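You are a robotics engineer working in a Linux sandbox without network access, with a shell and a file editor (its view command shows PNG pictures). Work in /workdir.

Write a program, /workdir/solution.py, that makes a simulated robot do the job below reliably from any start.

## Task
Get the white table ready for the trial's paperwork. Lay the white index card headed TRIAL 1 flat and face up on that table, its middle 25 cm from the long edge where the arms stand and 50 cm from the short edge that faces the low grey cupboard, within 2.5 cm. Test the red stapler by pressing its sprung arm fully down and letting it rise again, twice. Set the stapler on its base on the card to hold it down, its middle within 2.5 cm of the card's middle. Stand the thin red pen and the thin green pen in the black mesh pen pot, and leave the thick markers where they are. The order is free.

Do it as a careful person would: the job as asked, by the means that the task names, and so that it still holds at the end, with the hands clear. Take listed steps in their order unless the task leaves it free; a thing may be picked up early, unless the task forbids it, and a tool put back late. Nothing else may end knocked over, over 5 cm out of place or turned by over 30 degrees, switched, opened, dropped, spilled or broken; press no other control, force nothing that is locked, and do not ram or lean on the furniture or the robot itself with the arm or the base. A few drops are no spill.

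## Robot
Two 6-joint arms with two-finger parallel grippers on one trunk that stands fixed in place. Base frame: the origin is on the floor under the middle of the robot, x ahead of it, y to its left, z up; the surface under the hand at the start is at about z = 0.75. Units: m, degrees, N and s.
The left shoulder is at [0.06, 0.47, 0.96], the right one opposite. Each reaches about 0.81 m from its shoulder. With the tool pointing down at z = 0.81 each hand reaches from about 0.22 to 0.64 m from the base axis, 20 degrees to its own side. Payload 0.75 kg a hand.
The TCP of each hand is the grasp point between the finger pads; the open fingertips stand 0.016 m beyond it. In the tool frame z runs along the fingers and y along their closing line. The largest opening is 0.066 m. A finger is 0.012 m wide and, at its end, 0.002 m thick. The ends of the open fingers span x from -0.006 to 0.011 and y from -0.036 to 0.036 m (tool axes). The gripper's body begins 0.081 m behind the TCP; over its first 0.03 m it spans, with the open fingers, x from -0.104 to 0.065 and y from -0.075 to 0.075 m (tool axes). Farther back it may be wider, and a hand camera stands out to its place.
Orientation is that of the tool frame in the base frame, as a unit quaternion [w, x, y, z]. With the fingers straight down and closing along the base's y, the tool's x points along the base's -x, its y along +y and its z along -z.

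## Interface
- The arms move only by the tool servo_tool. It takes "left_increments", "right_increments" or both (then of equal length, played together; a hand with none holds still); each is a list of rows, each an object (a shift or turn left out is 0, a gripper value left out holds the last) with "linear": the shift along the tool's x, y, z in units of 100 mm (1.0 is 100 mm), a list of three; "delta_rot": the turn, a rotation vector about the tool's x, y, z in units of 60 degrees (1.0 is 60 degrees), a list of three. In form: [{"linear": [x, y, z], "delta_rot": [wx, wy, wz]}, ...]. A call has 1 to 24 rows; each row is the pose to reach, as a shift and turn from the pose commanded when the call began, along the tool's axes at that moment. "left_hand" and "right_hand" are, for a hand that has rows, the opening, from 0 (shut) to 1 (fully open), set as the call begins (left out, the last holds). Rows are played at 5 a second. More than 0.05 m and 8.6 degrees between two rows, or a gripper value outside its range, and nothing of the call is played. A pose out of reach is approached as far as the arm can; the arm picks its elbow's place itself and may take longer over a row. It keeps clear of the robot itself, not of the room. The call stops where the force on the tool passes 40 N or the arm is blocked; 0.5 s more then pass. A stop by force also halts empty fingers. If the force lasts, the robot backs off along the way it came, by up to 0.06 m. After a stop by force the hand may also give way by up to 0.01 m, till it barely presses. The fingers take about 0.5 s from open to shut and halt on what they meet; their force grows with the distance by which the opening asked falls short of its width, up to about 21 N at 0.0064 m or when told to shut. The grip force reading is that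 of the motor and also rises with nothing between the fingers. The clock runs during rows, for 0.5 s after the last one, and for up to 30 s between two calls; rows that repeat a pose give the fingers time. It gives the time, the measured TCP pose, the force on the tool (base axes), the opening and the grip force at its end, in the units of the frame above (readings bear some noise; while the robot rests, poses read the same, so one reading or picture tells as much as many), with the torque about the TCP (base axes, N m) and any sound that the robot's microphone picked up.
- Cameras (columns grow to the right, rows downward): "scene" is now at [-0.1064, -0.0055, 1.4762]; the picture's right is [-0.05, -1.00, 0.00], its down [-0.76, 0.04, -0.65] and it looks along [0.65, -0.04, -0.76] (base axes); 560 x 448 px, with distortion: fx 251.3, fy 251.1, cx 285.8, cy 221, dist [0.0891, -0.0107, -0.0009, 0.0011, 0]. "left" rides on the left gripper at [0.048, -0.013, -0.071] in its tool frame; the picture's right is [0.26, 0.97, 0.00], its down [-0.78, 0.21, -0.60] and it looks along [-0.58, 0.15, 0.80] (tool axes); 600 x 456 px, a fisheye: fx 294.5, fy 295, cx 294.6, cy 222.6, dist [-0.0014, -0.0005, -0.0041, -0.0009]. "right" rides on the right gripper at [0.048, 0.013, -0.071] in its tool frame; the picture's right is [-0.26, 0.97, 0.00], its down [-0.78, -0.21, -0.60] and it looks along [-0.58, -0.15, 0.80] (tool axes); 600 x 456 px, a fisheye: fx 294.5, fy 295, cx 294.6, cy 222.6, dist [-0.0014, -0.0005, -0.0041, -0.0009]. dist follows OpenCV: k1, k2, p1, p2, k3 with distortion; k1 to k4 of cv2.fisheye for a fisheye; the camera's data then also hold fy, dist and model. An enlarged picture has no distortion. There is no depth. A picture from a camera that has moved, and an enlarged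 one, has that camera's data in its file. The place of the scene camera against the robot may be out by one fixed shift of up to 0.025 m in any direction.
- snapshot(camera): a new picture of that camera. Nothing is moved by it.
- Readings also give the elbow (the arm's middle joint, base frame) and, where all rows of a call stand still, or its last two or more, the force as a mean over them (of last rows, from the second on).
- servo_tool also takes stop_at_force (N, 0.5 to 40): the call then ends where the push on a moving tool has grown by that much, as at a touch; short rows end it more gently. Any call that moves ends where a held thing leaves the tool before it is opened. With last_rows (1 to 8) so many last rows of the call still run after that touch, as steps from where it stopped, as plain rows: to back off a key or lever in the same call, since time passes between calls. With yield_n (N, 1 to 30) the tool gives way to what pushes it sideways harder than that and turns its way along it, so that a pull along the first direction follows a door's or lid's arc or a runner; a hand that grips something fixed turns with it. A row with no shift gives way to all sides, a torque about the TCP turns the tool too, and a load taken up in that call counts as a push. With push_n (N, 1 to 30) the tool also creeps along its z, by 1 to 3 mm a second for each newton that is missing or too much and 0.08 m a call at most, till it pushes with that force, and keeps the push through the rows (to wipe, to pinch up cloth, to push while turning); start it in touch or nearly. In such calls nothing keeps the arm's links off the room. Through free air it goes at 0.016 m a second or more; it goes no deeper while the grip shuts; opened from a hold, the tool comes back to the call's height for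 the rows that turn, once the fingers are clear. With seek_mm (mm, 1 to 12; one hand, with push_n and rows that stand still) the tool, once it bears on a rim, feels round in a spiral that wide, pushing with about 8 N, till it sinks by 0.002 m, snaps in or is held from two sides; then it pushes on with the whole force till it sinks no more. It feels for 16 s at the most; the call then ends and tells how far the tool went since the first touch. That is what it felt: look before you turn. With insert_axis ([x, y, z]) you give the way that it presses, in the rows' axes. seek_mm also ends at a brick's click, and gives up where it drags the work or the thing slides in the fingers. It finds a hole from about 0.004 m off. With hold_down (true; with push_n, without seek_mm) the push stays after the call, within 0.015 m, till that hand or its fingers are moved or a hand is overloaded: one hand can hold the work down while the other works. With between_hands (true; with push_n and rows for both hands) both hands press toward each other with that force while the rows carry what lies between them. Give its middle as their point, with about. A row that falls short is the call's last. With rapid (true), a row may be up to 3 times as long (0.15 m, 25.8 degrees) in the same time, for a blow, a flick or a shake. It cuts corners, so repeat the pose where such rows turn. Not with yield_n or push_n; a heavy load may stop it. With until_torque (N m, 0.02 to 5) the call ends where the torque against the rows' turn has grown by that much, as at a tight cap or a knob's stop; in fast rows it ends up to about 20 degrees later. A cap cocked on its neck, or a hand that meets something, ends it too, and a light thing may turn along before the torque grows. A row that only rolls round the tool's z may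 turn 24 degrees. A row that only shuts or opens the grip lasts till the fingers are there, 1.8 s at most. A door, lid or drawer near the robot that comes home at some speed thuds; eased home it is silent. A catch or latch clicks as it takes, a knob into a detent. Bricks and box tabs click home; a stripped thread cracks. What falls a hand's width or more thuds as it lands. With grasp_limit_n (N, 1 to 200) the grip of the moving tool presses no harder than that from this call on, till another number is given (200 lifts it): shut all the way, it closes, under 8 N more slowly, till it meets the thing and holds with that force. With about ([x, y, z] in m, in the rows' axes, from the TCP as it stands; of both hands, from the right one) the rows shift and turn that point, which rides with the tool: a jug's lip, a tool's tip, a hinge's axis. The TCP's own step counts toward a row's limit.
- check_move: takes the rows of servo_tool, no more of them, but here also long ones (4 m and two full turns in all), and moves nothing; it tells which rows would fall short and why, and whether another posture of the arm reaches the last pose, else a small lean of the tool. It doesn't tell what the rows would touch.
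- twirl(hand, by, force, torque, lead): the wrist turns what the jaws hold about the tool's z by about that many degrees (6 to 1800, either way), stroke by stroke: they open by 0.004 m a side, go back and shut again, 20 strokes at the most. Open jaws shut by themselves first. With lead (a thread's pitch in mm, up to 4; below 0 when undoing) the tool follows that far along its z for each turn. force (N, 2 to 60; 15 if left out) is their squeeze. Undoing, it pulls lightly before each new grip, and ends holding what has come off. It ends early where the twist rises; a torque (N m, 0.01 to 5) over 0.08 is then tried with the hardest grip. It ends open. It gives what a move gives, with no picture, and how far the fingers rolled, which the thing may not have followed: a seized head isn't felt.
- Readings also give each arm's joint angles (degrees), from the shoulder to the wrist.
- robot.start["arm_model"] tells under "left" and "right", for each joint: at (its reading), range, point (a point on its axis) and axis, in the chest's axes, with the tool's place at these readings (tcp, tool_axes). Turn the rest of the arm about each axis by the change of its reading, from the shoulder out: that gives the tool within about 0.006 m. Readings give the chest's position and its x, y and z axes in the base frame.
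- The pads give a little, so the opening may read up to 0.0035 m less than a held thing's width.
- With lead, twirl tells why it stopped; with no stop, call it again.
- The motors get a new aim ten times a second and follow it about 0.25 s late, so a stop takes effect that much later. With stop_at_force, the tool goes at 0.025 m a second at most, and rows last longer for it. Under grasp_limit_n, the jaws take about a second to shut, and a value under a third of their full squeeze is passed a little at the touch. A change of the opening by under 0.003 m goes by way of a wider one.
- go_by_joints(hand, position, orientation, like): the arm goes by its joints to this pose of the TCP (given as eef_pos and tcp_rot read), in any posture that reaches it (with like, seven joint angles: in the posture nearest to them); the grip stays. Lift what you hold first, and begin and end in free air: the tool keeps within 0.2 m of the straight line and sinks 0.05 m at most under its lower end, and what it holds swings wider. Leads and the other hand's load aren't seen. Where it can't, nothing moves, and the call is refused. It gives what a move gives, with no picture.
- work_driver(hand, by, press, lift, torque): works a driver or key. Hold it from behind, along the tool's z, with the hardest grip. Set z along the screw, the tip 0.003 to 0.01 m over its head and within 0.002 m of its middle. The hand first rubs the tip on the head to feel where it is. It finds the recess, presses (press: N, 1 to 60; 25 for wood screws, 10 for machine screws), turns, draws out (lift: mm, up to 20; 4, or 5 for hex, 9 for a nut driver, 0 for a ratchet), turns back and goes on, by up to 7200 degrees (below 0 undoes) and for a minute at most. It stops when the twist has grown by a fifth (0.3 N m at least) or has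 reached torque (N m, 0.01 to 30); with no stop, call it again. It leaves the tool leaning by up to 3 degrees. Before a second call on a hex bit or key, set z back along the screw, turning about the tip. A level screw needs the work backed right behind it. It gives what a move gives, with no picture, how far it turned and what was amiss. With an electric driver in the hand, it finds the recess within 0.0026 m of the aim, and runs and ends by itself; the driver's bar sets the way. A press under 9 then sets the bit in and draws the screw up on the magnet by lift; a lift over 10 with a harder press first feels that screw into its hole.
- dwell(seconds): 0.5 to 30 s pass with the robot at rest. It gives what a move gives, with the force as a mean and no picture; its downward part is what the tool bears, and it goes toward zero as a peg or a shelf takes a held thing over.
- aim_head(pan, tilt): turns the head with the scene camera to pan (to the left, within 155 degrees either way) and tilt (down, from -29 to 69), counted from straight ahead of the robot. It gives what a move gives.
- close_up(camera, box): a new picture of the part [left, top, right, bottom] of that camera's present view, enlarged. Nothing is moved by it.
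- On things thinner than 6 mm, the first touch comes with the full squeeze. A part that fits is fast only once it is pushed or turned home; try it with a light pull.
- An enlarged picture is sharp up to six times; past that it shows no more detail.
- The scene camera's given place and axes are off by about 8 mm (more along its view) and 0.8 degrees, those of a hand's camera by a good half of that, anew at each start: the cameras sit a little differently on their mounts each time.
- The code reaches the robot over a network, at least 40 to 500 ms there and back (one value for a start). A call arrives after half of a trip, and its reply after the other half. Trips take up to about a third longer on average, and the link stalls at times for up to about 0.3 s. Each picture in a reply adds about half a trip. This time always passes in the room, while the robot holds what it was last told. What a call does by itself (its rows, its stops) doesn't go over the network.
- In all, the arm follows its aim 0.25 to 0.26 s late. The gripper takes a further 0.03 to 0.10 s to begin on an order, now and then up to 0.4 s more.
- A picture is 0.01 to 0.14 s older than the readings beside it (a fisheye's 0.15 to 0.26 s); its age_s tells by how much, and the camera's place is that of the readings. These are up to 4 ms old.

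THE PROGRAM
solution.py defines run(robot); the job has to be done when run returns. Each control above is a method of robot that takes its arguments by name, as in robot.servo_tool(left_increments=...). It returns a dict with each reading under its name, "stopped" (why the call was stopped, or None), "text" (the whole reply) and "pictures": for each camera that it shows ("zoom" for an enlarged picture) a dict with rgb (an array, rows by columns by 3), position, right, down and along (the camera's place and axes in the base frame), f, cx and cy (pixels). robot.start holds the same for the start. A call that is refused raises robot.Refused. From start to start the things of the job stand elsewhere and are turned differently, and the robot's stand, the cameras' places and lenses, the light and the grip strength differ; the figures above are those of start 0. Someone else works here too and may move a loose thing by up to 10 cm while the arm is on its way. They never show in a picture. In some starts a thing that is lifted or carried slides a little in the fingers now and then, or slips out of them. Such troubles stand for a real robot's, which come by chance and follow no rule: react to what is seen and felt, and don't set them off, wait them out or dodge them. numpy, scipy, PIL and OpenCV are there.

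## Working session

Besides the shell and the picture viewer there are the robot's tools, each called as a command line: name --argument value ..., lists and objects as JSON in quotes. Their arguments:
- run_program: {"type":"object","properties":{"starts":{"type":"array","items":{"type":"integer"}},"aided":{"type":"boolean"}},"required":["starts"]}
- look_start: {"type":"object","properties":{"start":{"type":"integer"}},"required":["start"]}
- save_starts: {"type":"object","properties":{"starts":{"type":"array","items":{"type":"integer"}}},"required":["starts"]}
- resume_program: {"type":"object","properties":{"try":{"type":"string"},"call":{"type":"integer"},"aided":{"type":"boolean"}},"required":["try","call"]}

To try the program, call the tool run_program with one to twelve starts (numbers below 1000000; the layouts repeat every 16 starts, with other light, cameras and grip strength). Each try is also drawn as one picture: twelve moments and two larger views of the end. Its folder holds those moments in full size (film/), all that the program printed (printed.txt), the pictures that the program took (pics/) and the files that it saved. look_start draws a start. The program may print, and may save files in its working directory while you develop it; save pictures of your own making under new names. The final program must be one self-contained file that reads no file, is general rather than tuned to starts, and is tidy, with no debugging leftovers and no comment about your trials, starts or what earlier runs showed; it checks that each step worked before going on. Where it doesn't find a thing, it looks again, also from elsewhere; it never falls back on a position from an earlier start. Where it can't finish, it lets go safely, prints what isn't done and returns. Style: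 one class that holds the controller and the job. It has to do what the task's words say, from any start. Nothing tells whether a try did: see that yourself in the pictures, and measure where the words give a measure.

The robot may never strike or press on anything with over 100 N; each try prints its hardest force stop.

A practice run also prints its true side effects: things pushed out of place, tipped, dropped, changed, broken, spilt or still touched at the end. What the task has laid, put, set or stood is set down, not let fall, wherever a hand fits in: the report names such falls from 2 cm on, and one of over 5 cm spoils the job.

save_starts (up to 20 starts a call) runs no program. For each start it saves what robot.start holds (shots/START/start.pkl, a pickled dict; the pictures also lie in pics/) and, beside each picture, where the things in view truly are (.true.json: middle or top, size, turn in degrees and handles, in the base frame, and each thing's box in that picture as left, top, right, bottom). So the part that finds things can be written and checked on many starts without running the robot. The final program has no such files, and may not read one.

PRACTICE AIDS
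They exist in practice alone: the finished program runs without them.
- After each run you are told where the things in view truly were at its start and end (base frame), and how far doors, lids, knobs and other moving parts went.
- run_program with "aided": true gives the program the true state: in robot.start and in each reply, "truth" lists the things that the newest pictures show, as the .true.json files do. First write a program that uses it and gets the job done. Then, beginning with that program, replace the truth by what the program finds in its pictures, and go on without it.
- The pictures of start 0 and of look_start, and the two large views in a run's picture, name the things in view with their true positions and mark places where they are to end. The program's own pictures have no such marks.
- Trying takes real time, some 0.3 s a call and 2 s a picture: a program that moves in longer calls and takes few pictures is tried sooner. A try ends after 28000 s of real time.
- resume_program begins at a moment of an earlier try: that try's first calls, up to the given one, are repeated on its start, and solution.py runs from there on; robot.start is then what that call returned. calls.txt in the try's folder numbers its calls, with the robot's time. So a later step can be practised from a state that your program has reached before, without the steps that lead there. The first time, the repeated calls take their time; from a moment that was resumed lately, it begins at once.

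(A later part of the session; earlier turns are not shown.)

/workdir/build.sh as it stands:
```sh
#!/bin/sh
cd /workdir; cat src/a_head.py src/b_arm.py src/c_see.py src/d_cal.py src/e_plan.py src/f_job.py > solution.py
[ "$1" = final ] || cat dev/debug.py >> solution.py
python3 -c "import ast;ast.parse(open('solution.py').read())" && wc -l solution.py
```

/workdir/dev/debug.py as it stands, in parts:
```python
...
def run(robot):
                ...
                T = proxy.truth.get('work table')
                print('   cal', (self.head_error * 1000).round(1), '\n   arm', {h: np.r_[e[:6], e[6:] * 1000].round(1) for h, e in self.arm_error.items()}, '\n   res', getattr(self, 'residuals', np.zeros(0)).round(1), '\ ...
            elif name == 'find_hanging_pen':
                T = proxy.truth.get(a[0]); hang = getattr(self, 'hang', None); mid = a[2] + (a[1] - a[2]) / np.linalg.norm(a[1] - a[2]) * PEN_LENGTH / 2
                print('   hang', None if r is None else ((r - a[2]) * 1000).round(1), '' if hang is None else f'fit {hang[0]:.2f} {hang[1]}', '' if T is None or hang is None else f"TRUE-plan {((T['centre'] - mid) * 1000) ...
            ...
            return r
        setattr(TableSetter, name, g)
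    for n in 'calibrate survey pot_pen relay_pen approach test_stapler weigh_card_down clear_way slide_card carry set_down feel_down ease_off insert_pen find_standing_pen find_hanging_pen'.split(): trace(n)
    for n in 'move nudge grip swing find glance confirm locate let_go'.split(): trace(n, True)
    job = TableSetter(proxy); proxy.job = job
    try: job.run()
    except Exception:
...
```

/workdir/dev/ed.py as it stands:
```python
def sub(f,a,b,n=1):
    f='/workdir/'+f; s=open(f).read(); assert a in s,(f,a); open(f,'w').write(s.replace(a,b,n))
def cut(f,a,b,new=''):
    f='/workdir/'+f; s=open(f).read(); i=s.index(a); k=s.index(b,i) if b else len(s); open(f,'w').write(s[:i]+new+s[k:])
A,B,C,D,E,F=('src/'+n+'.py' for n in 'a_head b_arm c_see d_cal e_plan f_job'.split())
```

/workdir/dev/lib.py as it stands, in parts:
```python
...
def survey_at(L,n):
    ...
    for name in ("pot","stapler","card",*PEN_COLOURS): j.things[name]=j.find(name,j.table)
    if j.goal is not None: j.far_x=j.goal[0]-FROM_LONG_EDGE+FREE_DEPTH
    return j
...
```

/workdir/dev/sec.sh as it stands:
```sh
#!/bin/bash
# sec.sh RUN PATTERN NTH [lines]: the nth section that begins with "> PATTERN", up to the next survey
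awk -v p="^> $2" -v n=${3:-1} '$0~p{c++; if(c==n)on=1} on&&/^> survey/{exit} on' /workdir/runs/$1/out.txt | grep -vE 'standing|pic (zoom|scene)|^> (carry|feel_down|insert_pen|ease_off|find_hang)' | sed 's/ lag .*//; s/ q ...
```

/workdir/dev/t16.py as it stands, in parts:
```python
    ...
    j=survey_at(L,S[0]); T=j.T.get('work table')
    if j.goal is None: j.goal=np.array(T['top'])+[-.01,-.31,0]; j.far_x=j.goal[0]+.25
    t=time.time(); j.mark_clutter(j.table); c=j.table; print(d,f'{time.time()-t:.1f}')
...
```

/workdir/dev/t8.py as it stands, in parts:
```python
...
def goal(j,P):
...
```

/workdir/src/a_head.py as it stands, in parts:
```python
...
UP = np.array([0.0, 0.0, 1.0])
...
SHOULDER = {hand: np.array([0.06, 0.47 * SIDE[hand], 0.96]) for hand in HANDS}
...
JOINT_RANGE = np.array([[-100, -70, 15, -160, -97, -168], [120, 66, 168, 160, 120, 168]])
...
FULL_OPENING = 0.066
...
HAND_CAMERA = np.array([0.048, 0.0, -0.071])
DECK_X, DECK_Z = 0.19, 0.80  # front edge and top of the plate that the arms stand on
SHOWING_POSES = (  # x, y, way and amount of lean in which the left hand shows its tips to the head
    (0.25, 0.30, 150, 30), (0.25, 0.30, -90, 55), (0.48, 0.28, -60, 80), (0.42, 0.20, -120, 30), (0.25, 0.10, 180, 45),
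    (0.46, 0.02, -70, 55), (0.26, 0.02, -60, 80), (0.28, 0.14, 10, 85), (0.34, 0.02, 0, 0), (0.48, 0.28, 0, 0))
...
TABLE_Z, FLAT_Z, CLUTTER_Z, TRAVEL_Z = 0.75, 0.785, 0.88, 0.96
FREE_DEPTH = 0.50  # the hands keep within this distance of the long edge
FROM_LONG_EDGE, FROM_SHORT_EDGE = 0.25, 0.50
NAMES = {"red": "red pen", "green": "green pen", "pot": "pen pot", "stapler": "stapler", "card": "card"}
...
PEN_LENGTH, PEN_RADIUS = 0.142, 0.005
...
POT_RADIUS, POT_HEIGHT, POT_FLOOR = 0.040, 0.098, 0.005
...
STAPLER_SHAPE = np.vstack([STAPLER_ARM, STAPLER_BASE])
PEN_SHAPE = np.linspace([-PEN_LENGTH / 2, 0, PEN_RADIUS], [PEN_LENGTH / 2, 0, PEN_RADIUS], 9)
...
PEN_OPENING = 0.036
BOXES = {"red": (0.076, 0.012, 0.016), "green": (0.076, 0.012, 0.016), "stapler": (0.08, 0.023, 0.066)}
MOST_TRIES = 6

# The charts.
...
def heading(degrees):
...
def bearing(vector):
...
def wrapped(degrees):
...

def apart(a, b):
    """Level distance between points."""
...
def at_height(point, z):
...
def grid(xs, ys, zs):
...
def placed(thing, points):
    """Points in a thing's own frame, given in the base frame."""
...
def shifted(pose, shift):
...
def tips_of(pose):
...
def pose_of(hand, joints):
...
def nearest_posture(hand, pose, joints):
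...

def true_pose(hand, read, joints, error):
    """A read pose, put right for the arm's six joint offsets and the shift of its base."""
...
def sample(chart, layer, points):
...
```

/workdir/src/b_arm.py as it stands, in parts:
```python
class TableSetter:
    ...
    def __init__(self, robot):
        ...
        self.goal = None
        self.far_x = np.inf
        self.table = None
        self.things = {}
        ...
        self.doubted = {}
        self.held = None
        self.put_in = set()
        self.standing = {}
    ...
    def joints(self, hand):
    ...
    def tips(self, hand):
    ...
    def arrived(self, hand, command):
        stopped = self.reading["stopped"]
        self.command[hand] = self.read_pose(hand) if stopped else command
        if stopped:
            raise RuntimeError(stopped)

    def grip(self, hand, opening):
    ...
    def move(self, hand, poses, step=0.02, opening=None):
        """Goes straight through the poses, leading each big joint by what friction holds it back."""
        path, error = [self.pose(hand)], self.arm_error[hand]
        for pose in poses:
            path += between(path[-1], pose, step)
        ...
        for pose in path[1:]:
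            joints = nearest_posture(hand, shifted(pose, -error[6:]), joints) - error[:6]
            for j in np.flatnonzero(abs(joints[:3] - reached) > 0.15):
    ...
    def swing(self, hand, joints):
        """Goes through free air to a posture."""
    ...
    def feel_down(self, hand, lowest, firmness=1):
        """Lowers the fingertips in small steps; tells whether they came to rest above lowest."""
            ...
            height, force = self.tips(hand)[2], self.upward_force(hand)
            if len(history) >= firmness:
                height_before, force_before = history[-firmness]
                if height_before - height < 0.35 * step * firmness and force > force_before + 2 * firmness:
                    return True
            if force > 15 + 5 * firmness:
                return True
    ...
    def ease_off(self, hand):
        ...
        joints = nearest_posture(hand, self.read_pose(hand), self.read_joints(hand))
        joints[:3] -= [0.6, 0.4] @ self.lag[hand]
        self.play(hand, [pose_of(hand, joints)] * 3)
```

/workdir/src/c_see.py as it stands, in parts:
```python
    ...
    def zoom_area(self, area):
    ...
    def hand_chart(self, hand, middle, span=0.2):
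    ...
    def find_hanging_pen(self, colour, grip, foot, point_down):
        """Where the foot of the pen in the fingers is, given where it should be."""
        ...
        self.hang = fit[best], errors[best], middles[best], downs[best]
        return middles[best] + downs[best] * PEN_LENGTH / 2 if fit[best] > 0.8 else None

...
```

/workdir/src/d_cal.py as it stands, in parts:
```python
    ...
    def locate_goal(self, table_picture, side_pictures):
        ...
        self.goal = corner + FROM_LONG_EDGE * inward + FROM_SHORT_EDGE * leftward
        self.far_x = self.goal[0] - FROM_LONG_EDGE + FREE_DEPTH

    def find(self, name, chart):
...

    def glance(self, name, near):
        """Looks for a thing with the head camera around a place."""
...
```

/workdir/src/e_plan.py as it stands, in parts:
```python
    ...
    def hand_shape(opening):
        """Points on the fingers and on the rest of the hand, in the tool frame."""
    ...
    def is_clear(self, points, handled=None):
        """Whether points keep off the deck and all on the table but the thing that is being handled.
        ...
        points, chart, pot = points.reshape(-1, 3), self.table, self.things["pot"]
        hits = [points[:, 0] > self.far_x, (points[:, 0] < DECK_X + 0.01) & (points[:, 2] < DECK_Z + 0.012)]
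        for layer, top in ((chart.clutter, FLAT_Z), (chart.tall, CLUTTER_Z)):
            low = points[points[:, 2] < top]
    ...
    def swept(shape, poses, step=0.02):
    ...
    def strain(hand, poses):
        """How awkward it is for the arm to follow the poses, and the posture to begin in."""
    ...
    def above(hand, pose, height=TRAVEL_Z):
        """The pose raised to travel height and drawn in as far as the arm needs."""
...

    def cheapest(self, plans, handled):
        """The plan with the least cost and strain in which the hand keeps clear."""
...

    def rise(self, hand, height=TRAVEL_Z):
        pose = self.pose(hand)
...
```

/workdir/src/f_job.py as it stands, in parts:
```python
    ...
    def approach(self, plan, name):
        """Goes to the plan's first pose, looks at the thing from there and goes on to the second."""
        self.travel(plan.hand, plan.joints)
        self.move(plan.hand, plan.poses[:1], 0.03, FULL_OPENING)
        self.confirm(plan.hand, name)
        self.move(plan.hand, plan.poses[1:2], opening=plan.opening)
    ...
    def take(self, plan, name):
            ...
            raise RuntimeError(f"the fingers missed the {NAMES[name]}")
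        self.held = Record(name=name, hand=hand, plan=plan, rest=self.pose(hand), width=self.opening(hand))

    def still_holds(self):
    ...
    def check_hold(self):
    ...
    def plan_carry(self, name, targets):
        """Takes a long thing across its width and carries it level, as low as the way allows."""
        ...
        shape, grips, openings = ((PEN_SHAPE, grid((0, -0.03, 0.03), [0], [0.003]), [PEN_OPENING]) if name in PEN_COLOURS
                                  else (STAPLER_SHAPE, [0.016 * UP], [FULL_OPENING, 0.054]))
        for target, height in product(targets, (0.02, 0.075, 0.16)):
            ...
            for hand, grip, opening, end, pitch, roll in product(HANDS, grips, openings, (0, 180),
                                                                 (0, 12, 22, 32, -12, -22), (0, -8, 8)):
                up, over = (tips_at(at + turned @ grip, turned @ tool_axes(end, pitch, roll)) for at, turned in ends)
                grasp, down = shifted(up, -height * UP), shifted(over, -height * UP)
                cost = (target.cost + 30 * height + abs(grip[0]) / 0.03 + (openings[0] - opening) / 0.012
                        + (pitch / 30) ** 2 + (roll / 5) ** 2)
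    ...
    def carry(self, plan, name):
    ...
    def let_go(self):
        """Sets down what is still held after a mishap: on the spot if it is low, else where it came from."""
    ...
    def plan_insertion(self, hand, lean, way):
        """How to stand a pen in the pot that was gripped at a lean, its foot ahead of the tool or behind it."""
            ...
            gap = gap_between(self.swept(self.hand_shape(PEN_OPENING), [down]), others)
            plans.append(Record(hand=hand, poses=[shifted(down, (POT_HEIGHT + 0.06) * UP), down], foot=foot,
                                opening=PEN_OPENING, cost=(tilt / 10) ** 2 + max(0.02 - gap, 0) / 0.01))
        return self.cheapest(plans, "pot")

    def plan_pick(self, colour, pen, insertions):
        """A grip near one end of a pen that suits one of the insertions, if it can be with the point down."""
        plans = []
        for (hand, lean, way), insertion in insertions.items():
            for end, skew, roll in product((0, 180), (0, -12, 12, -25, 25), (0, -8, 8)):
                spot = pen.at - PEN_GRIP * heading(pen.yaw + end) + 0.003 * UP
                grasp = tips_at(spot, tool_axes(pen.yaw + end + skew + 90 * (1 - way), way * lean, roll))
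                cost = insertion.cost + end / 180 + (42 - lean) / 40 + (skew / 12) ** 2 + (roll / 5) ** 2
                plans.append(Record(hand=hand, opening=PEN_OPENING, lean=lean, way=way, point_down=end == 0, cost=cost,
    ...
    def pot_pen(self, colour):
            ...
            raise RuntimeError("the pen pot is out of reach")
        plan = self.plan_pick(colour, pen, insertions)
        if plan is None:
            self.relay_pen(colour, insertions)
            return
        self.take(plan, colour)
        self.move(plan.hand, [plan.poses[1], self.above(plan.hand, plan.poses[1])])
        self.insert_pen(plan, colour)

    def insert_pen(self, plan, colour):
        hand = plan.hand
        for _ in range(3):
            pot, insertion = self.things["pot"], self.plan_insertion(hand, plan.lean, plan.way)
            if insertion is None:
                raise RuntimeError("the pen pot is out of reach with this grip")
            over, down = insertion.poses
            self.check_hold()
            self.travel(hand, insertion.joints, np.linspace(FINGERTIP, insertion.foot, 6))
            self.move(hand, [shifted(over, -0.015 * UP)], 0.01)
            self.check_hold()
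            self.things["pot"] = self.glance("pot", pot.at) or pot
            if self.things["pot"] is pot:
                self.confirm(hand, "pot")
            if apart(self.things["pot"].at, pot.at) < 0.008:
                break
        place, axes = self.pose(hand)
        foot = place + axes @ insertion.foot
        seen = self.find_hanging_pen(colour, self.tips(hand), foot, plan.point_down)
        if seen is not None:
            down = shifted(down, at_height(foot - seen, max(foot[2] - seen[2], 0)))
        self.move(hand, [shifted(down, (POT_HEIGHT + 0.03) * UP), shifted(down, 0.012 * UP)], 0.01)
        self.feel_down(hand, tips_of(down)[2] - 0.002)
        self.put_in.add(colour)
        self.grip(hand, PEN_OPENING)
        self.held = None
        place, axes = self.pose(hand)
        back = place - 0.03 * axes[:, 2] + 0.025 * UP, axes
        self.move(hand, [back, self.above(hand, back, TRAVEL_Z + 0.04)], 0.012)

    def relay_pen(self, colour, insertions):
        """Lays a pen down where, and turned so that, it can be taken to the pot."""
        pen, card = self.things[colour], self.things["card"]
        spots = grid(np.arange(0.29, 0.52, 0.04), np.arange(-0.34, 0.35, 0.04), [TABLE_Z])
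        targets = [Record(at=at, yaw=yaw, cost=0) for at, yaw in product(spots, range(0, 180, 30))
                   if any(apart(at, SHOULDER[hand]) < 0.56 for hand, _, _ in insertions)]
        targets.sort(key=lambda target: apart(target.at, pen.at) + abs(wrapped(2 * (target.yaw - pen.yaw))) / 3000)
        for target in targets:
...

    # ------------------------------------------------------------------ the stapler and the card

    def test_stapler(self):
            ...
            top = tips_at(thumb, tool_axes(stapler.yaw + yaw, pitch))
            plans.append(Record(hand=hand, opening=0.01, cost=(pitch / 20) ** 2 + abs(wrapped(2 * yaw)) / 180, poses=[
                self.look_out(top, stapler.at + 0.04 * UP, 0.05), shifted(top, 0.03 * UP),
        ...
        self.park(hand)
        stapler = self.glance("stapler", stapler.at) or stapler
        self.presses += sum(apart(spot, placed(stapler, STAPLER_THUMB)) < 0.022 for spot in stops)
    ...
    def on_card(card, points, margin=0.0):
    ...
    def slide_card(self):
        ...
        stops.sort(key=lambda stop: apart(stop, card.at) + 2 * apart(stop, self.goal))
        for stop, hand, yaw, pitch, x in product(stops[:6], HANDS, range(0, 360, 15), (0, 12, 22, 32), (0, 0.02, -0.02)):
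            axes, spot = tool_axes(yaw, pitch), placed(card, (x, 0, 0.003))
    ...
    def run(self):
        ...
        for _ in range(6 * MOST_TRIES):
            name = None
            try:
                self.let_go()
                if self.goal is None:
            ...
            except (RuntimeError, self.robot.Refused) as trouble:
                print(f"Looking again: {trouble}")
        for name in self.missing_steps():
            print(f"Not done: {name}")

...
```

```bash
cd /workdir && cat > /tmp/e1.py <<'E'
exec(open('/workdir/dev/ed.py').read())
sub(A,'''DECK_X, DECK_Z = 0.19, 0.80  # front edge and top of the plate that the arms stand on
''','''DECK_X, DECK_Z = 0.19, 0.80  # front edge and top of the plate that the arms stand on
GUARDED_CORNER, GUARDED_GAP = np.array([0.17, 0.82]), 0.015  # x and z of what the robot keeps its hands away from
''')
sub(A,'''FREE_DEPTH = 0.50  # the hands keep within this distance of the long edge
''','''RACK_CORNER = np.array([0.50, 0.80])  # from the long and the short edge; its wires are too thin to chart
''')
sub(A,'''def true_pose(hand, read, joints, error):''','''def read_posture(hand, pose, joints, error):
    """The joint readings near the given ones at which the tool truly has a pose."""
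    return nearest_posture(hand, shifted(pose, -error[6:]), joints) - error[:6]


def true_pose(hand, read, joints, error):''')
sub(B,'''        self.far_x = np.inf
''','')
sub(B,'''        self.held = None
''','''        self.attempt = None
        self.failures = []
        self.held = None
''')
sub(B,'''        stopped = self.reading["stopped"]
''','''        stopped = self.reading["stopped"]
        if "would meet the robot" in self.reading["text"]:
            stopped = f"the {hand} arm came too near the robot itself"
''')
sub(B,'''        path, error = [self.pose(hand)], self.arm_error[hand]
''','''        path = [self.pose(hand)]
''')
sub(B,'''nearest_posture(hand, shifted(pose, -error[6:]), joints) - error[:6]''','''read_posture(hand, pose, joints, self.arm_error[hand])''')
cut(B,'''            if len(history) >= firmness:''','''            if force > 15''','''            if len(history) >= firmness:
                stalled = history[-firmness][0] - height < 0.35 * step * firmness
                if stalled and force > min(np.median(history, axis=0)[1], 8) + 1 + 3.5 * firmness:
                    return True
''')
sub(B,'[0.6, 0.4]','[0.45, 0.55]')
sub(D,'''        self.far_x = self.goal[0] - FROM_LONG_EDGE + FREE_DEPTH
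''','')
cut(D,'''    def glance(self, name, near):''',None,'''    def glance(self, near):
        """A chart from the head camera around a place."""
        area = (near[0] - 0.17, near[0] + 0.26, near[1] - 0.2, near[1] + 0.22)
        return self.chart([self.zoom_area(area)], "scene", area)

    def confirm(self, hand, name):
        """Looks at a thing again from close by, since it may have been moved in the meantime."""
        thing = self.things[name]

        def agrees(seen, slack):
            return seen is not None and apart(seen.at, thing.at) < slack and askew(seen.yaw, thing.yaw) < 15

        if name in self.doubted and agrees(self.doubted.pop(name), 0.005):
            return  # the last doubt came from a poor view
        if not (agrees(self.find(name, self.glance(thing.at)), 0.008)
                or agrees(self.find(name, self.hand_chart(hand, thing.at)), 0.02)):
            self.doubted[name] = thing
            raise RuntimeError(f"the {NAMES[name]} is not seen where it was")

    def follow_pot(self):
        """Looks at the pot again and tells how far it has moved; the hand may hide it."""
        pot = self.things["pot"]
        chart = self.glance(pot.at)
        self.things["pot"] = self.find("pot", chart) or pot
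        floor = self.things["pot"].at + grid((-0.02, 0, 0.02), (-0.02, 0, 0.02), [POT_FLOOR])
        if sample(chart, chart.filled, floor).mean() < 0.7:
            raise RuntimeError("the pen pot is not seen where it was")
        return apart(self.things["pot"].at, pot.at)
''')
sub(A,'''def apart(a, b):''','''def askew(yaw, other):
    """The angle between two lines that have no front or back."""
    return abs(wrapped(2 * (yaw - other))) / 2


def apart(a, b):''')
sub(E,'''        hits = [points[:, 0] > self.far_x, (points[:, 0] < DECK_X + 0.01) & (points[:, 2] < DECK_Z + 0.012)]
''','''        hits = [(points[:, :2] - self.goal[:2] + (FROM_LONG_EDGE, FROM_SHORT_EDGE) > RACK_CORNER).all(1),
                (points[:, 0] < DECK_X + 0.01) & (points[:, 2] < DECK_Z + 0.012)]
''')
cut(E,'''    def cheapest(self, plans, handled):''','''    def rise(self''','''    def risk(self, plan):
        """The cost of pressing down near the deck, and of being like a plan that has failed."""
        reads = [pose_of(plan.hand, read_posture(plan.hand, pose, plan.joints, self.arm_error[plan.hand]))
                 for pose in plan.poses]
        points = self.swept(self.hand_shape(plan.opening), reads, 1.0) - 0.012 * UP
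        room = np.linalg.norm(np.maximum(points[..., ::2] - GUARDED_CORNER, 0), axis=-1).min() - GUARDED_GAP
        likes = [failed for failed in self.failures if failed.hand == plan.hand
                 and apart(failed.poses[1][0], plan.poses[1][0]) < 0.02 and abs(failed.joints - plan.joints).max() < 20]
        return (max(0.015 - room, 0) / 0.008) ** 2 + 2 * len(likes)

    def cheapest(self, plans, handled):
        """The plan with the least cost, strain and risk in which the hand keeps clear."""
        best, least = None, np.inf
        for plan in sorted(plans, key=lambda plan: plan.cost):
            if plan.cost >= least:
                break
            poses = [self.above(plan.hand, plan.poses[0]), *plan.poses]
            strain, plan.joints = self.strain(plan.hand, poses)
            plan.cost += strain
            if plan.cost < least:
                plan.cost += self.risk(plan)
            if plan.cost < least:
                shape = self.hand_shape(plan.opening)
                points = np.vstack([self.swept(self.hand_shape(FULL_OPENING), poses[:2]), self.swept(shape, poses[1:])])
                if points[:, shape[:, 2] < -0.055, 2].min() > TABLE_Z + 0.015 and self.is_clear(points, handled):
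                    best, least = plan, plan.cost
        return best

    def travel(self, hand, joints):
        """Swings to a posture; where the direct way isn't clear, by way of a raised one."""
        start, shape = self.joints(hand), self.hand_shape(self.opening(hand))
        if self.held is not None:
            shape = np.vstack([shape, self.held.shape])
        for lift, bend in ((0, 0), (-8, 0), (-16, 8), (-30, 20), (-45, 30)):
            middle = np.clip((start + joints) / 2 + [0, lift, bend, 0, 0, 0], *JOINT_RANGE)
            way = np.vstack([np.linspace(start, middle, 8)[1:], np.linspace(middle, joints, 8)[:-1]])
            if self.is_clear(self.swept(shape, [pose_of(hand, posture) for posture in way], 0.02) - 0.02 * UP):
                break
        if lift:
            self.swing(hand, middle)
        self.swing(hand, joints)

''')
sub(F,'''        self.travel(plan.hand, plan.joints)
        self.move(plan.hand, plan.poses[:1], 0.03, FULL_OPENING)
''','''        self.attempt = plan
        self.travel(plan.hand, plan.joints)
        self.move(plan.hand, plan.poses[:1], 0.03, FULL_OPENING)
''')
sub(F,'''        self.held = Record(name=name, hand=hand, plan=plan, rest=self.pose(hand), width=self.opening(hand))
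''','''        shape = (placed(self.things[name], PEN_SHAPE) - grasp[0]) @ grasp[1] * [1, 0, 1]
        self.held = Record(name=name, hand=hand, plan=plan, shape=shape, rest=self.pose(hand), width=self.opening(hand))
''')
sub(F,'''else (STAPLER_SHAPE, [0.016 * UP], [FULL_OPENING, 0.054]))''','''else (STAPLER_SHAPE, grid((0, -0.02, 0.02), [0], [0.016]), [FULL_OPENING, 0.054]))''')
sub(F,'''(0, 12, 22, 32, -12, -22), (0, -8, 8)):''','''(0, 12, 22, 32, 40, -12, -22), (0, -8, 8)):''')
sub(F,'abs(grip[0]) / 0.03 +','abs(grip[0]) / 0.01 +')
sub(F,'''            plans.append(Record(hand=hand, poses=[shifted(down, (POT_HEIGHT + 0.06) * UP), down], foot=foot,
                                opening=PEN_OPENING, cost=(tilt / 10) ** 2 + max(0.02 - gap, 0) / 0.01))
''','''            hiding = max(axes[:, 2] @ heading(bearing(pot.at - self.table.eye)) - 0.5, 0)
            plans.append(Record(hand=hand, poses=[shifted(down, (POT_HEIGHT + 0.07) * UP), down], foot=foot,
                                opening=PEN_OPENING, cost=(tilt / 10) ** 2 + max(0.02 - gap, 0) / 0.01 + 2 * hiding))
''')
sub(F,'''product((0, 180), (0, -12, 12, -25, 25), (0, -8, 8)):''','''product((0, 180), (0, -12, 12, -25, 25), (0, -8, 8, -14, 14)):''')
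cut(F,'''    def insert_pen(self, plan, colour):''','''    def relay_pen(''','''    def insert_pen(self, plan, colour):
        hand = plan.hand
        self.put_in.add(colour)
        if not any(self.lower_into_pot(plan, colour) for _ in range(3)):
            raise RuntimeError("the pen pot keeps moving")
        self.grip(hand, PEN_OPENING)
        self.held = None
        place, axes = self.pose(hand)
        back = place - 0.03 * axes[:, 2] + 0.025 * UP, axes
        self.move(hand, [back, self.above(hand, back, TRAVEL_Z + 0.04)], 0.012)

    def lower_into_pot(self, plan, colour):
        """Brings the held pen's foot down onto the pot's floor, unless the pot is moved meanwhile."""
        hand, insertion = plan.hand, self.plan_insertion(plan.hand, plan.lean, plan.way)
        if insertion is None:
            raise RuntimeError("the pen pot is out of reach with this grip")
        over, down = insertion.poses
        self.check_hold()
        self.travel(hand, insertion.joints)
        self.move(hand, [shifted(over, -0.025 * UP)], 0.01)
        self.check_hold()
        if self.follow_pot() > 0.008:
            return False
        place, axes = self.pose(hand)
        foot = place + axes @ insertion.foot
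        seen = self.find_hanging_pen(colour, self.tips(hand), foot, plan.point_down)
        if seen is not None:
            down = shifted(down, at_height(foot - seen, max(foot[2] - seen[2], 0)))
        self.move(hand, [shifted(down, (POT_HEIGHT + 0.03) * UP), shifted(down, 0.012 * UP)], 0.01)
        self.feel_down(hand, tips_of(down)[2] - 0.002)
        if self.follow_pot() > 0.03:
            self.move(hand, [over], 0.015)
            return False
        return True

''')
sub(F,'''stapler = self.glance("stapler", stapler.at) or stapler''','''stapler = self.find("stapler", self.glance(stapler.at)) or stapler''')
sub(F,'''abs(wrapped(2 * (target.yaw - pen.yaw))) / 3000''','''askew(target.yaw, pen.yaw) / 1500''')
sub(F,'''abs(wrapped(2 * yaw)) / 180''','''askew(yaw, 0) / 90''')
sub(F,'''range(0, 360, 15), (0, 12, 22, 32), (0, 0.02, -0.02)):''','''range(0, 360, 15), (0, 12, 22, 32, -12, -22), (0, 0.02, -0.02)):''')
sub(F,'''            name = None
            try:
                self.let_go()''','''            name, self.attempt = None, None
            try:
                self.let_go()''')
sub(F,'''                print(f"Looking again: {trouble}")
''','''                print(f"Looking again: {trouble}")
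                self.failures += [self.attempt] if self.attempt else []
''')
sub(C,'fit[best] > 0.8','fit[best] > 1.15')
E
python3 /tmp/e1.py && sed -i 's/j.far_x=[^;]*$/pass/; s/; j.far_x=j.goal\[0\]+.25//' dev/lib.py dev/t16.py && grep -n far_x -r src dev/*.py | head; ./build.sh && python3 dev/t16.py 010_start4 010_start5 010_start8 010_start9 010_start10 2>&1 | cut -c1-200
```

```text
1448 solution.py
010_start4 0.0
     red hand=left lean=15 way=1 point_down=False cost=2.99 joints=[ 32  18  86 -10  64  41] [0.487 0.241 0.753] 0.3s
     green hand=left lean=30 way=1 point_down=False cost=16.03 joints=[ 59  37  59  13  53 -51] [ 0.382 -0.121  0.753] 0.4s
     stapler hand=right cost=0.84 joints=[41 34 60 -2 77 11] [ 0.466 -0.099  0.79 ] 0.0s
     card hand=right cost=3.63 joints=[ 64  36  56  11  84 -72] [ 0.408 -0.007  0.753] 1.2s
     stapler hand=right cost=1.76 joints=[ 50  27  73 -18  66  55] [ 0.419 -0.002  0.766] 1.0s
010_start5 0.1
     red hand=left lean=42 way=1 point_down=False cost=5.32 joints=[ 34  22  89 -29  33  42] [0.578 0.198 0.753] 0.4s
     green hand=left lean=42 way=1 point_down=False cost=6.45 joints=[ 59  28  79  42  53 -73] [ 0.24  -0.077  0.753] 0.3s
     stapler hand=right cost=2.1 joints=[30 34 63  0 57  0] [ 0.592 -0.14   0.79 ] 0.0s
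     card hand=left cost=0.56 joints=[ 52   7 101   2  60  -9] [ 0.417 -0.002  0.753] 0.5s
     stapler hand=right cost=3.49 joints=[ 40  34  68 -33  50  56] [ 0.417 -0.002  0.766] 1.0s
010_start8 0.0
     red hand=left lean=15 way=1 point_down=True cost=6.93 joints=[ 34  36  56   7  74 -26] [0.548 0.133 0.753] 0.5s
     green hand=left lean=42 way=1 point_down=True cost=3.08 joints=[ 53  40  59  33  52 -53] [ 0.382 -0.106  0.753] 0.4s
     stapler hand=right cost=0.33 joints=[29 34 60  0 87 29] [ 0.483 -0.217  0.79 ] 0.0s
     card hand=left cost=0.25 joints=[53 16 89 -2 63  9] [0.37  0.001 0.753] 0.5s
     stapler hand=right cost=1.13 joints=[33 22 80 -7 68 35] [0.37  0.001 0.766] 0.9s
010_start9 0.0
     red hand=left lean=42 way=1 point_down=True cost=2.04 joints=[ 60  14 101 -46  66 102] [0.398 0.178 0.753] 0.3s
     green hand=left lean=15 way=1 point_down=True cost=7.23 joints=[ 64  37  56  13  76 -21] [ 0.259 -0.094  0.753] 0.4s
     stapler hand=right cost=1.37 joints=[40 34 61 -3 68 11] [ 0.506 -0.08   0.79 ] 0.1s
     card hand=left cost=0.46 joints=[56 25 75 -2 69 12] [0.471 0.051 0.753] 0.6s
     stapler hand=right cost=5.68 joints=[ 52  30  74 -38  55  69] [0.471 0.051 0.766] 1.1s
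010_start10 0.1
     red hand=left lean=0 way=-1 point_down=True cost=1.57 joints=[49 15 90  0 76 18] [0.389 0.118 0.753] 0.4s
     green hand=right cost=2.71 joints=[ 40  -9 119   0  69  91] [ 0.33  -0.02   0.753] 0.5s
     stapler hand=right cost=0.19 joints=[39 21 81  0 78 39] [ 0.385 -0.181  0.79 ] 0.0s
     card hand=left cost=9.2 joints=[  61    3  105    0   71 -119] [0.399 0.01  0.753] 2.0s
     stapler hand=right cost=1.11 joints=[45 12 95 -9 65 48] [ 0.42  -0.052  0.766] 0.9s
```

```bash
cd /workdir && dev/sec.sh 010_start6 slide_card 1 45; grep -E 'GOALERR' runs/010_start6/out.txt
```

```text
> slide_card
> approach {hand=left opening=0.040 cost=1.159 joints=[ 49.06 -6.733 118.158 9.072 59.768 -44.911]} card
 #200 333s swing l [259.8 202.1 942.8] F [2.4, -0.7, 7.6] w 0.0358 q [ 49 -7 118 9 60 -44] 
 #201 335s move l [258.7 200.8 823.3] F [3.2, -2.3, 7.2] w 0.0659
 move err [-0.1 -0.2 0.3]
 find card glance eye 1.47 {at=[0.259 0.16 0.75 ] yaw=-0.400 score=1.135} ERR [-0.3 0.3] -90
 #203 339s move l [258.3 161.7 792. ] F [-6.4, 10.4, 4.4] w 0.04
 move err [-0.4 1. -1.1]
 #204 341s move l [258.9 160.2 768.1] F [3.4, -3.1, 6.8] w 0.04
 move err [ 0.1 -0.3 1.1]
 #205 342s nudge l [258.4 160.1 766.4] F [3.2, -3.4, 6.2] w 0.04
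 #206 343s nudge l [258.3 160.6 764.2] F [2.3, -2.2, 5.1] w 0.04
 #207 345s nudge l [258.3 160.4 763.4] F [2.7, -3.4, 6.0] w 0.04
 #208 346s nudge l [258.1 160.5 761.6] F [2.2, -1.5, 6.4] w 0.04
 #209 347s nudge l [258. 160.6 759.6] F [2.4, -2.3, 7.4] w 0.04
 #210 348s nudge l [257.4 160.8 758.2] F [0.8, -0.5, 7.7] w 0.04
 #211 350s nudge l [257.2 160.9 756. ] F [1.1, -0.7, 7.4] w 0.04
 #212 351s nudge l [257.3 161.1 754.4] F [0.4, -0.3, 6.7] w 0.04
 #213 352s nudge l [257.3 161.1 752.8] F [0.4, -0.4, 7.3] w 0.04
 #214 354s nudge l [257.6 160.8 752.6] F [-0.7, 2.0, 10.0] w 0.0398
< feel_down True 0.0s
 #215 356s nudge l [281.1 135.3 752.4] F [-11.1, 10.7, 10.1] w 0.0401
 ~ card [0.281, 0.135, 0.751] 90.0 tilt 0 [0.75, 0.752]
 #216 358s nudge l [308. 107.4 752.7] F [-11.7, 13.6, 11.2] w 0.0401
 ~ card [0.306, 0.108, 0.751] 90.0 tilt 0 [0.75, 0.752]
 #217 359s nudge l [335.7 82.1 752.7] F [-12.8, 13.7, 10.5] w 0.0401
 ~ card [0.331, 0.083, 0.751] 90.0 tilt 0 [0.75, 0.752]
 #218 361s nudge l [362.9 55.7 752.9] F [-12.6, 13.7, 10.3] w 0.04
 ~ card [0.357, 0.057, 0.751] 90.0 tilt 0 [0.75, 0.752]
 #219 363s nudge l [389.9 27.9 752.7] F [-14.0, 17.0, 10.0] w 0.0401
 ~ card [0.381, 0.03, 0.751] 90.0 tilt 0 [0.75, 0.752]
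 #220 365s nudge l [417.4 2. 752.6] F [-18.0, 19.2, 9.1] w 0.04
 ~ card [0.407, 0.005, 0.751] 90.0 tilt 0 [0.75, 0.752]
 #221 366s nudge l [417.6 1.9 752.6] F [-14.7, 17.8, 8.8] w 0.04
 #222 368s ease_off l [417.7 1.8 752.9] F [-10.6, 12.8, 1.4] w 0.04
 #223 370s move l [416.8 3.2 783.3] F [2.6, -2.3, -8.1] w 0.04
 move err [-0.7 1.1 -9.6]
   goal [0.418 0.002 0.75 ] GOALERR [-1.769  2.093]
```

```bash
cd /workdir && cat > /tmp/e2.py <<'E'
exec(open('/workdir/dev/ed.py').read())
cut(F,'''        plan = self.plan_pick(colour, pen, insertions)
        if plan is None:''','''    def insert_pen''','''        plan = self.plan_pick(colour, pen, insertions)
        relay = self.plan_relay(colour, insertions) if plan is None or plan.cost > EASY_COST else None
        if relay is not None and (plan is None or plan.cost > relay.cost + EASY_COST):
            self.carry(relay, colour)
        elif plan is not None:
            self.take(plan, colour)
            self.move(plan.hand, [plan.poses[1], self.above(plan.hand, plan.poses[1])])
            self.insert_pen(plan, colour)
        else:
            raise RuntimeError(f"no way was found to bring the {NAMES[colour]} to the pot")

''')
sub(F,'''        plans = []
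        for (hand, lean, way), insertion in insertions.items():''','''        plans, least = [], min(insertion.cost for insertion in insertions.values())
        for (hand, lean, way), insertion in insertions.items():''')
sub(F,'cost = insertion.cost + end / 180','cost = insertion.cost - least + end / 180')
cut(F,'''    def relay_pen(''','''    # ------------------------------------------------------------------ the stapler''','''    def plan_relay(self, colour, insertions):
        """How to lay a pen down where, and turned so that, it is easily taken to the pot."""
        pen, card = self.things[colour], self.things["card"]
        if self.plan_carry(colour, [Record(at=pen.at, yaw=pen.yaw, cost=0)]) is None:
            return None
        spots = grid(np.arange(0.29, 0.52, 0.04), np.arange(-0.34, 0.35, 0.04), [TABLE_Z])
        targets = [Record(at=at, yaw=pen.yaw + swing, cost=0) for at, swing in product(spots, range(-90, 91, 30))
                   if any(apart(at, SHOULDER[hand]) < 0.56 for hand, _, _ in insertions)]
        for target in sorted(targets, key=lambda target: apart(target.at, pen.at) + askew(target.yaw, pen.yaw) / 1500):
            bed = placed(target, grid(np.linspace(-0.085, 0.085, 9), (-0.02, 0, 0.02), [PEN_RADIUS]))
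            if bed[:, 0].min() < DECK_X + 0.04 or not self.is_clear(bed, colour) or card and self.on_card(card, bed).any():
                continue
            onward = self.plan_pick(colour, target, insertions)
            plan = self.plan_carry(colour, [target]) if onward is not None and onward.cost < EASY_COST - 1.5 else None
            if plan is not None:
                return plan
        return None

''')
sub(A,'''MOST_TRIES = 6
''','''EASY_COST = 4.0  # of a plan that needs no awkward grip or posture
MOST_TRIES = 6
''')
E
python3 /tmp/e2.py && sed -i 's/relay_pen/plan_relay/; s/insert_pen find_standing/insert_pen lower_into_pot follow_pot find_standing/; s/ find glance confirm/ find confirm/' dev/debug.py && sed -i "s/j.far_x=j.goal\[0\]-FROM_LONG_EDGE+FREE_DEPTH/pass/" dev/lib.py && ./build.sh && python3 dev/t16.py 010_start4 010_start5 010_start8 010_start9 010_start10 2>&1 | grep -E 'start|red|green' | cut -c1-200
```

```text
1449 solution.py
010_start4 0.1
     red hand=left lean=15 way=1 point_down=False cost=2.57 joints=[ 32  18  86 -10  64  41] [0.487 0.241 0.753] 0.3s
     green hand=right cost=0.97 joints=[ 45   2 107   2  58  -9] [0.37  0.02  0.753] 0.7s
010_start5 0.0
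     red hand=left lean=42 way=1 point_down=False cost=4.6 joints=[ 34  22  89 -29  33  42] [0.578 0.198 0.753] 1.5s
     green hand=left lean=42 way=1 point_down=False cost=5.73 joints=[ 59  28  79  42  53 -73] [ 0.24  -0.077  0.753] 2.3s
010_start8 0.1
     red hand=left lean=15 way=1 point_down=True cost=6.54 joints=[ 34  36  56   7  74 -26] [0.548 0.133 0.753] 1.6s
     green hand=left lean=42 way=1 point_down=True cost=2.69 joints=[ 53  40  59  33  52 -53] [ 0.382 -0.106  0.753] 0.3s
010_start9 0.1
     red hand=left lean=42 way=1 point_down=True cost=1.42 joints=[ 60  14 101 -46  66 102] [0.398 0.178 0.753] 0.3s
     green hand=right cost=0.96 joints=[ 56   8 100   0  73 -51] [ 0.29  -0.02   0.753] 0.6s
010_start10 0.1
     red hand=left lean=0 way=-1 point_down=True cost=1.14 joints=[49 15 90  0 76 18] [0.389 0.118 0.753] 0.3s
     green hand=right cost=2.72 joints=[ 40  -9 119   0  69  91] [ 0.33  -0.02   0.753] 0.5s
```

run_program --starts '[4,5,8,9,11,12,13,14,15]' --aided true

```text
start 4: the program ran to its end; ended at 422 s after 285 calls; force stops 0; side effects: none; picture: runs/012_start4/film.png
truly, at the start (base frame, m): trial card middle [0.237, 0.07, 0.751], turned 90.0 degrees; work table top [0.43, 0.31, 0.75], turned 0.0 degrees; stapler arm middle [0.505, -0.095, 0.791], turned to -0.0 degrees (shut 0.0, open 9.0); stapler middle [0.504, -0.095, 0.766], turned 0.0 degrees; pen middle [0.526, 0.249, 0.755], turned -175.0 degrees; pen pot middle [0.56, 0.154, 0.799], turned -1.0 degrees; pen middle [0.357, -0.154, 0.755], turned 54.0 degrees; kitchen scale tare button middle [0.494, -0.425, 0.769], slid to -0.0 (shut 0.0, open 0.002); kitchen scale middle [0.58, -0.37, 0.759], turned -90.0 degrees
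truly, at the end (base frame, m): trial card middle [0.419, 0.002, 0.751], turned 90.0 degrees; work table top [0.43, 0.31, 0.75], turned 0.0 degrees; stapler arm middle [0.42, 0.004, 0.793], turned to -0.0 degrees (shut 0.0, open 9.0); stapler middle [0.419, 0.004, 0.768], turned -1.0 degrees; pen middle [0.568, 0.158, 0.813], turned -8.0 degrees; pen pot middle [0.56, 0.154, 0.799], turned -1.0 degrees; pen middle [0.567, 0.142, 0.814], turned 2.0 degrees; block middle [0.432, 0.627, 0.803], turned 1.0 degrees
truly, parts that move: stapler arm turns from 0 (shut) to 9 (open) degrees: -0 at the start, -0 to 9 on the way, -0 at the end; kitchen scale tare button slides from 0 (shut) to 2 (open) mm: -0 at the start, -0 to -0 on the way, -0 at the end

start 5: the program ran to its end; ended at 332 s after 236 calls; force stops 0; side effects: none; picture: runs/012_start5/film.png
truly, at the start (base frame, m): trial card middle [0.334, 0.101, 0.751], turned 90.0 degrees; work table top [0.43, 0.31, 0.75], turned 0.0 degrees; stapler arm middle [0.631, -0.137, 0.791], turned to -0.0 degrees (shut 0.0, open 9.0); stapler middle [0.63, -0.137, 0.766], turned 0.0 degrees; pen middle [0.616, 0.185, 0.755], turned 156.0 degrees; pen pot middle [0.619, 0.292, 0.799], turned 134.0 degrees; pen middle [0.233, -0.117, 0.755], turned 79.0 degrees
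truly, at the end (base frame, m): trial card middle [0.414, 0.0, 0.751], turned 90.0 degrees; work table top [0.43, 0.31, 0.75], turned 0.0 degrees; stapler arm middle [0.41, 0.002, 0.793], turned to -0.0 degrees (shut 0.0, open 9.0); stapler middle [0.408, 0.002, 0.768], turned 1.0 degrees; pen middle [0.621, 0.302, 0.813], turned 27.0 degrees; pen pot middle [0.619, 0.292, 0.799], turned 134.0 degrees; pen middle [0.63, 0.288, 0.814], turned 38.0 degrees; block middle [0.432, 0.609, 0.803], turned 1.0 degrees; kitchen scale tare button middle [0.494, -0.425, 0.769], slid to -0.0 (shut 0.0, open 0.002)
truly, parts that move: stapler arm turns from 0 (shut) to 9 (open) degrees: -0 at the start, -0 to 9 on the way, -0 at the end; kitchen scale tare button slides from 0 (shut) to 2 (open) mm: -0 at the start, -0 to -0 on the way, -0 at the end

start 8: the program ran to its end; ended at 387 s after 224 calls; force stops 0; side effects: none; picture: runs/012_start8/film.png
truly, at the start (base frame, m): trial card middle [0.372, 0.067, 0.751], turned 90.0 degrees; work table top [0.38, 0.31, 0.75], turned 0.0 degrees; stapler arm middle [0.52, -0.216, 0.791], turned to -0.0 degrees (shut 0.0, open 9.0); stapler middle [0.519, -0.216, 0.766], turned 0.0 degrees; pen middle [0.549, 0.09, 0.755], turned -84.0 degrees; pen pot middle [0.466, 0.242, 0.799], turned -3.0 degrees; pen middle [0.37, -0.148, 0.755], turned -104.0 degrees; block middle [0.543, 0.391, 0.802], turned 0.0 degrees
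truly, at the end (base frame, m): trial card middle [0.371, 0.002, 0.751], turned 89.0 degrees; work table top [0.38, 0.31, 0.75], turned 0.0 degrees; stapler arm middle [0.374, 0.007, 0.793], turned to -0.0 degrees (shut 0.0, open 9.0); stapler middle [0.373, 0.007, 0.768], turned -1.0 degrees; pen middle [0.477, 0.223, 0.822], turned 120.0 degrees; pen pot middle [0.466, 0.242, 0.799], turned -3.0 degrees; pen middle [0.473, 0.242, 0.813], turned 131.0 degrees; block middle [0.382, 0.563, 0.803], turned 1.0 degrees; kitchen scale tare button middle [0.444, -0.425, 0.769], slid to -0.0 (shut 0.0, open 0.002); block middle [0.38, 0.719, 0.804], turned 3.0 degrees
truly, parts that move: stapler arm turns from 0 (shut) to 9 (open) degrees: -0 at the start, -0 to 9 on the way, -0 at the end; kitchen scale tare button slides from 0 (shut) to 2 (open) mm: -0 at the start, -0 to -0 on the way, -0 at the end

start 9: the program ran to its end; ended at 369 s after 281 calls; force stops 0; side effects: none; picture: runs/012_start9/film.png
truly, at the start (base frame, m): trial card middle [0.383, 0.019, 0.751], turned 90.0 degrees; work table top [0.48, 0.36, 0.75], turned 0.0 degrees; stapler arm middle [0.544, -0.079, 0.791], turned to -0.0 degrees (shut 0.0, open 9.0); stapler middle [0.543, -0.079, 0.766], turned 0.0 degrees; pen middle [0.433, 0.192, 0.755], turned 21.0 degrees; pen pot middle [0.614, 0.314, 0.799], turned 65.0 degrees; pen middle [0.27, -0.131, 0.755], turned -74.0 degrees; kitchen scale tare button middle [0.544, -0.375, 0.769], slid to -0.0 (shut 0.0, open 0.002)
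truly, at the end (base frame, m): trial card middle [0.473, 0.05, 0.751], turned 90.0 degrees; work table top [0.48, 0.36, 0.75], turned 0.0 degrees; stapler arm middle [0.467, 0.048, 0.793], turned to -0.0 degrees (shut 0.0, open 9.0); stapler middle [0.466, 0.047, 0.768], turned 20.0 degrees; pen middle [0.618, 0.305, 0.812], turned 171.0 degrees; pen pot middle [0.614, 0.314, 0.799], turned 65.0 degrees; pen middle [0.606, 0.311, 0.813], turned 75.0 degrees
truly, parts that move: stapler arm turns from 0 (shut) to 9 (open) degrees: -0 at the start, -0 to 9 on the way, -0 at the end; kitchen scale tare button slides from 0 (shut) to 2 (open) mm: -0 at the start, -0 to -0 on the way, -0 at the end
Looking again: stopped in row 10 (left hand): the held thing left the tool; the commanded pose is now the measured one

start 11: the program ran to its end; ended at 434 s after 320 calls; force stops 0; side effects: none; picture: runs/012_start11/film.png
truly, at the start (base frame, m): trial card middle [0.212, 0.135, 0.751], turned 90.0 degrees; work table top [0.43, 0.31, 0.75], turned 0.0 degrees; stapler arm middle [0.589, -0.173, 0.791], turned to -0.0 degrees (shut 0.0, open 9.0); stapler middle [0.588, -0.173, 0.766], turned 0.0 degrees; pen middle [0.508, 0.167, 0.755], turned 162.0 degrees; pen pot middle [0.579, 0.288, 0.799], turned -70.0 degrees; pen middle [0.275, -0.316, 0.755], turned 170.0 degrees
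truly, at the end (base frame, m): trial card middle [0.416, -0.003, 0.751], turned 94.0 degrees; work table top [0.43, 0.31, 0.75], turned 0.0 degrees; stapler arm middle [0.413, -0.003, 0.793], turned to -0.0 degrees (shut 0.0, open 9.0); stapler middle [0.411, -0.003, 0.768], turned 4.0 degrees; pen middle [0.555, 0.278, 0.823], turned -151.0 degrees; pen pot middle [0.579, 0.288, 0.799], turned -70.0 degrees; pen middle [0.602, 0.277, 0.823], turned 144.0 degrees; block middle [0.432, 0.596, 0.803], turned 1.0 degrees; kitchen scale tare button middle [0.494, -0.425, 0.769], slid to -0.0 (shut 0.0, open 0.002)
truly, parts that move: stapler arm turns from 0 (shut) to 9 (open) degrees: -0 at the start, -0 to 9 on the way, -0 at the end; kitchen scale tare button slides from 0 (shut) to 2 (open) mm: -0 at the start, -0 to -0 on the way, -0 at the end
Looking again: the fingers missed the green pen

start 12: the program ran to its end; ended at 395 s after 287 calls; force stops 0; side effects: none; picture: runs/012_start12/film.png
truly, at the start (base frame, m): trial card middle [0.248, 0.136, 0.751], turned 90.0 degrees; work table top [0.48, 0.31, 0.75], turned 0.0 degrees; stapler arm middle [0.492, -0.197, 0.791], turned to -0.0 degrees (shut 0.0, open 9.0); stapler middle [0.491, -0.197, 0.766], turned 0.0 degrees; pen middle [0.591, 0.176, 0.755], turned -151.0 degrees; pen pot middle [0.523, 0.454, 0.799], turned -20.0 degrees; pen middle [0.355, -0.197, 0.755], turned 81.0 degrees
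truly, at the end (base frame, m): trial card middle [0.468, -0.002, 0.751], turned 89.0 degrees; work table top [0.48, 0.31, 0.75], turned 0.0 degrees; stapler arm middle [0.471, 0.003, 0.793], turned to -0.0 degrees (shut 0.0, open 9.0); stapler middle [0.47, 0.003, 0.768], turned -1.0 degrees; pen middle [0.541, 0.457, 0.82], turned 8.0 degrees; pen pot middle [0.523, 0.454, 0.799], turned -20.0 degrees; pen middle [0.532, 0.443, 0.814], turned 6.0 degrees
truly, parts that move: stapler arm turns from 0 (shut) to 9 (open) degrees: -0 at the start, -0 to 9 on the way, -0 at the end; kitchen scale tare button slides from 0 (shut) to 2 (open) mm: -0 at the start, -0 to -0 on the way, -0 at the end
Looking again: the fingers missed the red pen

start 13: the program ran to its end; ended at 407 s after 280 calls; force stops 0; side effects: none; picture: runs/012_start13/film.png
truly, at the start (base frame, m): trial card middle [0.35, 0.075, 0.751], turned 90.0 degrees; work table top [0.43, 0.26, 0.75], turned 0.0 degrees; stapler arm middle [0.492, -0.156, 0.791], turned to -0.0 degrees (shut 0.0, open 9.0); stapler middle [0.491, -0.156, 0.766], turned 0.0 degrees; pen middle [0.53, -0.047, 0.755], turned -99.0 degrees; pen pot middle [0.601, 0.156, 0.799], turned 56.0 degrees; pen middle [0.33, -0.238, 0.755], turned 41.0 degrees; block middle [0.593, 0.405, 0.802], turned 0.0 degrees
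truly, at the end (base frame, m): trial card middle [0.418, -0.042, 0.751], turned 90.0 degrees; work table top [0.43, 0.26, 0.75], turned 0.0 degrees; stapler arm middle [0.418, -0.04, 0.793], turned to -0.0 degrees (shut 0.0, open 9.0); stapler middle [0.417, -0.04, 0.768], turned 0.0 degrees; pen middle [0.611, 0.136, 0.82], turned 124.0 degrees; pen pot middle [0.601, 0.156, 0.799], turned 57.0 degrees; pen middle [0.603, 0.164, 0.813], turned -50.0 degrees; block middle [0.432, 0.578, 0.803], turned 1.0 degrees; kitchen scale tare button middle [0.494, -0.475, 0.769], slid to -0.0 (shut 0.0, open 0.002)
truly, parts that move: stapler arm turns from 0 (shut) to 9 (open) degrees: -0 at the start, -0 to 9 on the way, -0 at the end; kitchen scale tare button slides from 0 (shut) to 2 (open) mm: -0 at the start, -0 to -0 on the way, -0 at the end

start 14: the program ran to its end; ended at 379 s after 264 calls; force stops 0; side effects: none; picture: runs/012_start14/film.png
truly, at the start (base frame, m): trial card middle [0.437, 0.144, 0.751], turned 90.0 degrees; work table top [0.48, 0.31, 0.75], turned 0.0 degrees; stapler arm middle [0.471, -0.15, 0.791], turned to -0.0 degrees (shut 0.0, open 9.0); stapler middle [0.47, -0.15, 0.766], turned 0.0 degrees; pen middle [0.611, 0.202, 0.755], turned -47.0 degrees; pen pot middle [0.567, 0.379, 0.799], turned 124.0 degrees; pen middle [0.292, -0.085, 0.755], turned 132.0 degrees
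truly, at the end (base frame, m): trial card middle [0.474, 0.0, 0.751], turned 89.0 degrees; work table top [0.48, 0.31, 0.75], turned 0.0 degrees; stapler arm middle [0.473, 0.003, 0.793], turned to -0.0 degrees (shut 0.0, open 9.0); stapler middle [0.471, 0.003, 0.768], turned -2.0 degrees; pen middle [0.561, 0.374, 0.813], turned 94.0 degrees; pen pot middle [0.567, 0.379, 0.799], turned 124.0 degrees; pen middle [0.583, 0.359, 0.823], turned -40.0 degrees
truly, parts that move: stapler arm turns from 0 (shut) to 9 (open) degrees: -0 at the start, -0 to 9 on the way, -0 at the end; kitchen scale tare button slides from 0 (shut) to 2 (open) mm: -0 at the start, -0 to -0 on the way, -0 at the end
Looking again: the fingers missed the green pen
Looking again: the stapler is not seen where it was

start 15: the program ran to its end; ended at 376 s after 288 calls; force stops 0; side effects: none; picture: runs/012_start15/film.png
truly, at the start (base frame, m): trial card middle [0.275, 0.191, 0.751], turned 90.0 degrees; work table top [0.48, 0.36, 0.75], turned 0.0 degrees; stapler arm middle [0.513, -0.17, 0.791], turned to -0.0 degrees (shut 0.0, open 9.0); stapler middle [0.512, -0.17, 0.766], turned 0.0 degrees; pen middle [0.43, 0.229, 0.755], turned -19.0 degrees; pen pot middle [0.59, 0.357, 0.799], turned 153.0 degrees; pen middle [0.345, -0.094, 0.755], turned -155.0 degrees
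truly, at the end (base frame, m): trial card middle [0.463, 0.054, 0.751], turned 85.0 degrees; work table top [0.48, 0.36, 0.75], turned 0.0 degrees; stapler arm middle [0.465, 0.056, 0.793], turned to -0.0 degrees (shut 0.0, open 9.0); stapler middle [0.464, 0.056, 0.768], turned 16.0 degrees; pen middle [0.596, 0.36, 0.812], turned -178.0 degrees; pen pot middle [0.59, 0.357, 0.799], turned 153.0 degrees; pen middle [0.575, 0.363, 0.814], turned -94.0 degrees
truly, parts that move: stapler arm turns from 0 (shut) to 9 (open) degrees: -0 at the start, -0 to 9 on the way, -0 at the end; kitchen scale tare button slides from 0 (shut) to 2 (open) mm: -0 at the start, -0 to -0 on the way, -0 at the end
Looking again: the green pen is not seen where it was
Looking again: no way was found to bring the green pen to the pot
Looking again: no way was found to bring the green pen to the pot
Looking again: no way was found to bring the green pen to the pot
Not done: stand the green pen in the pot
```

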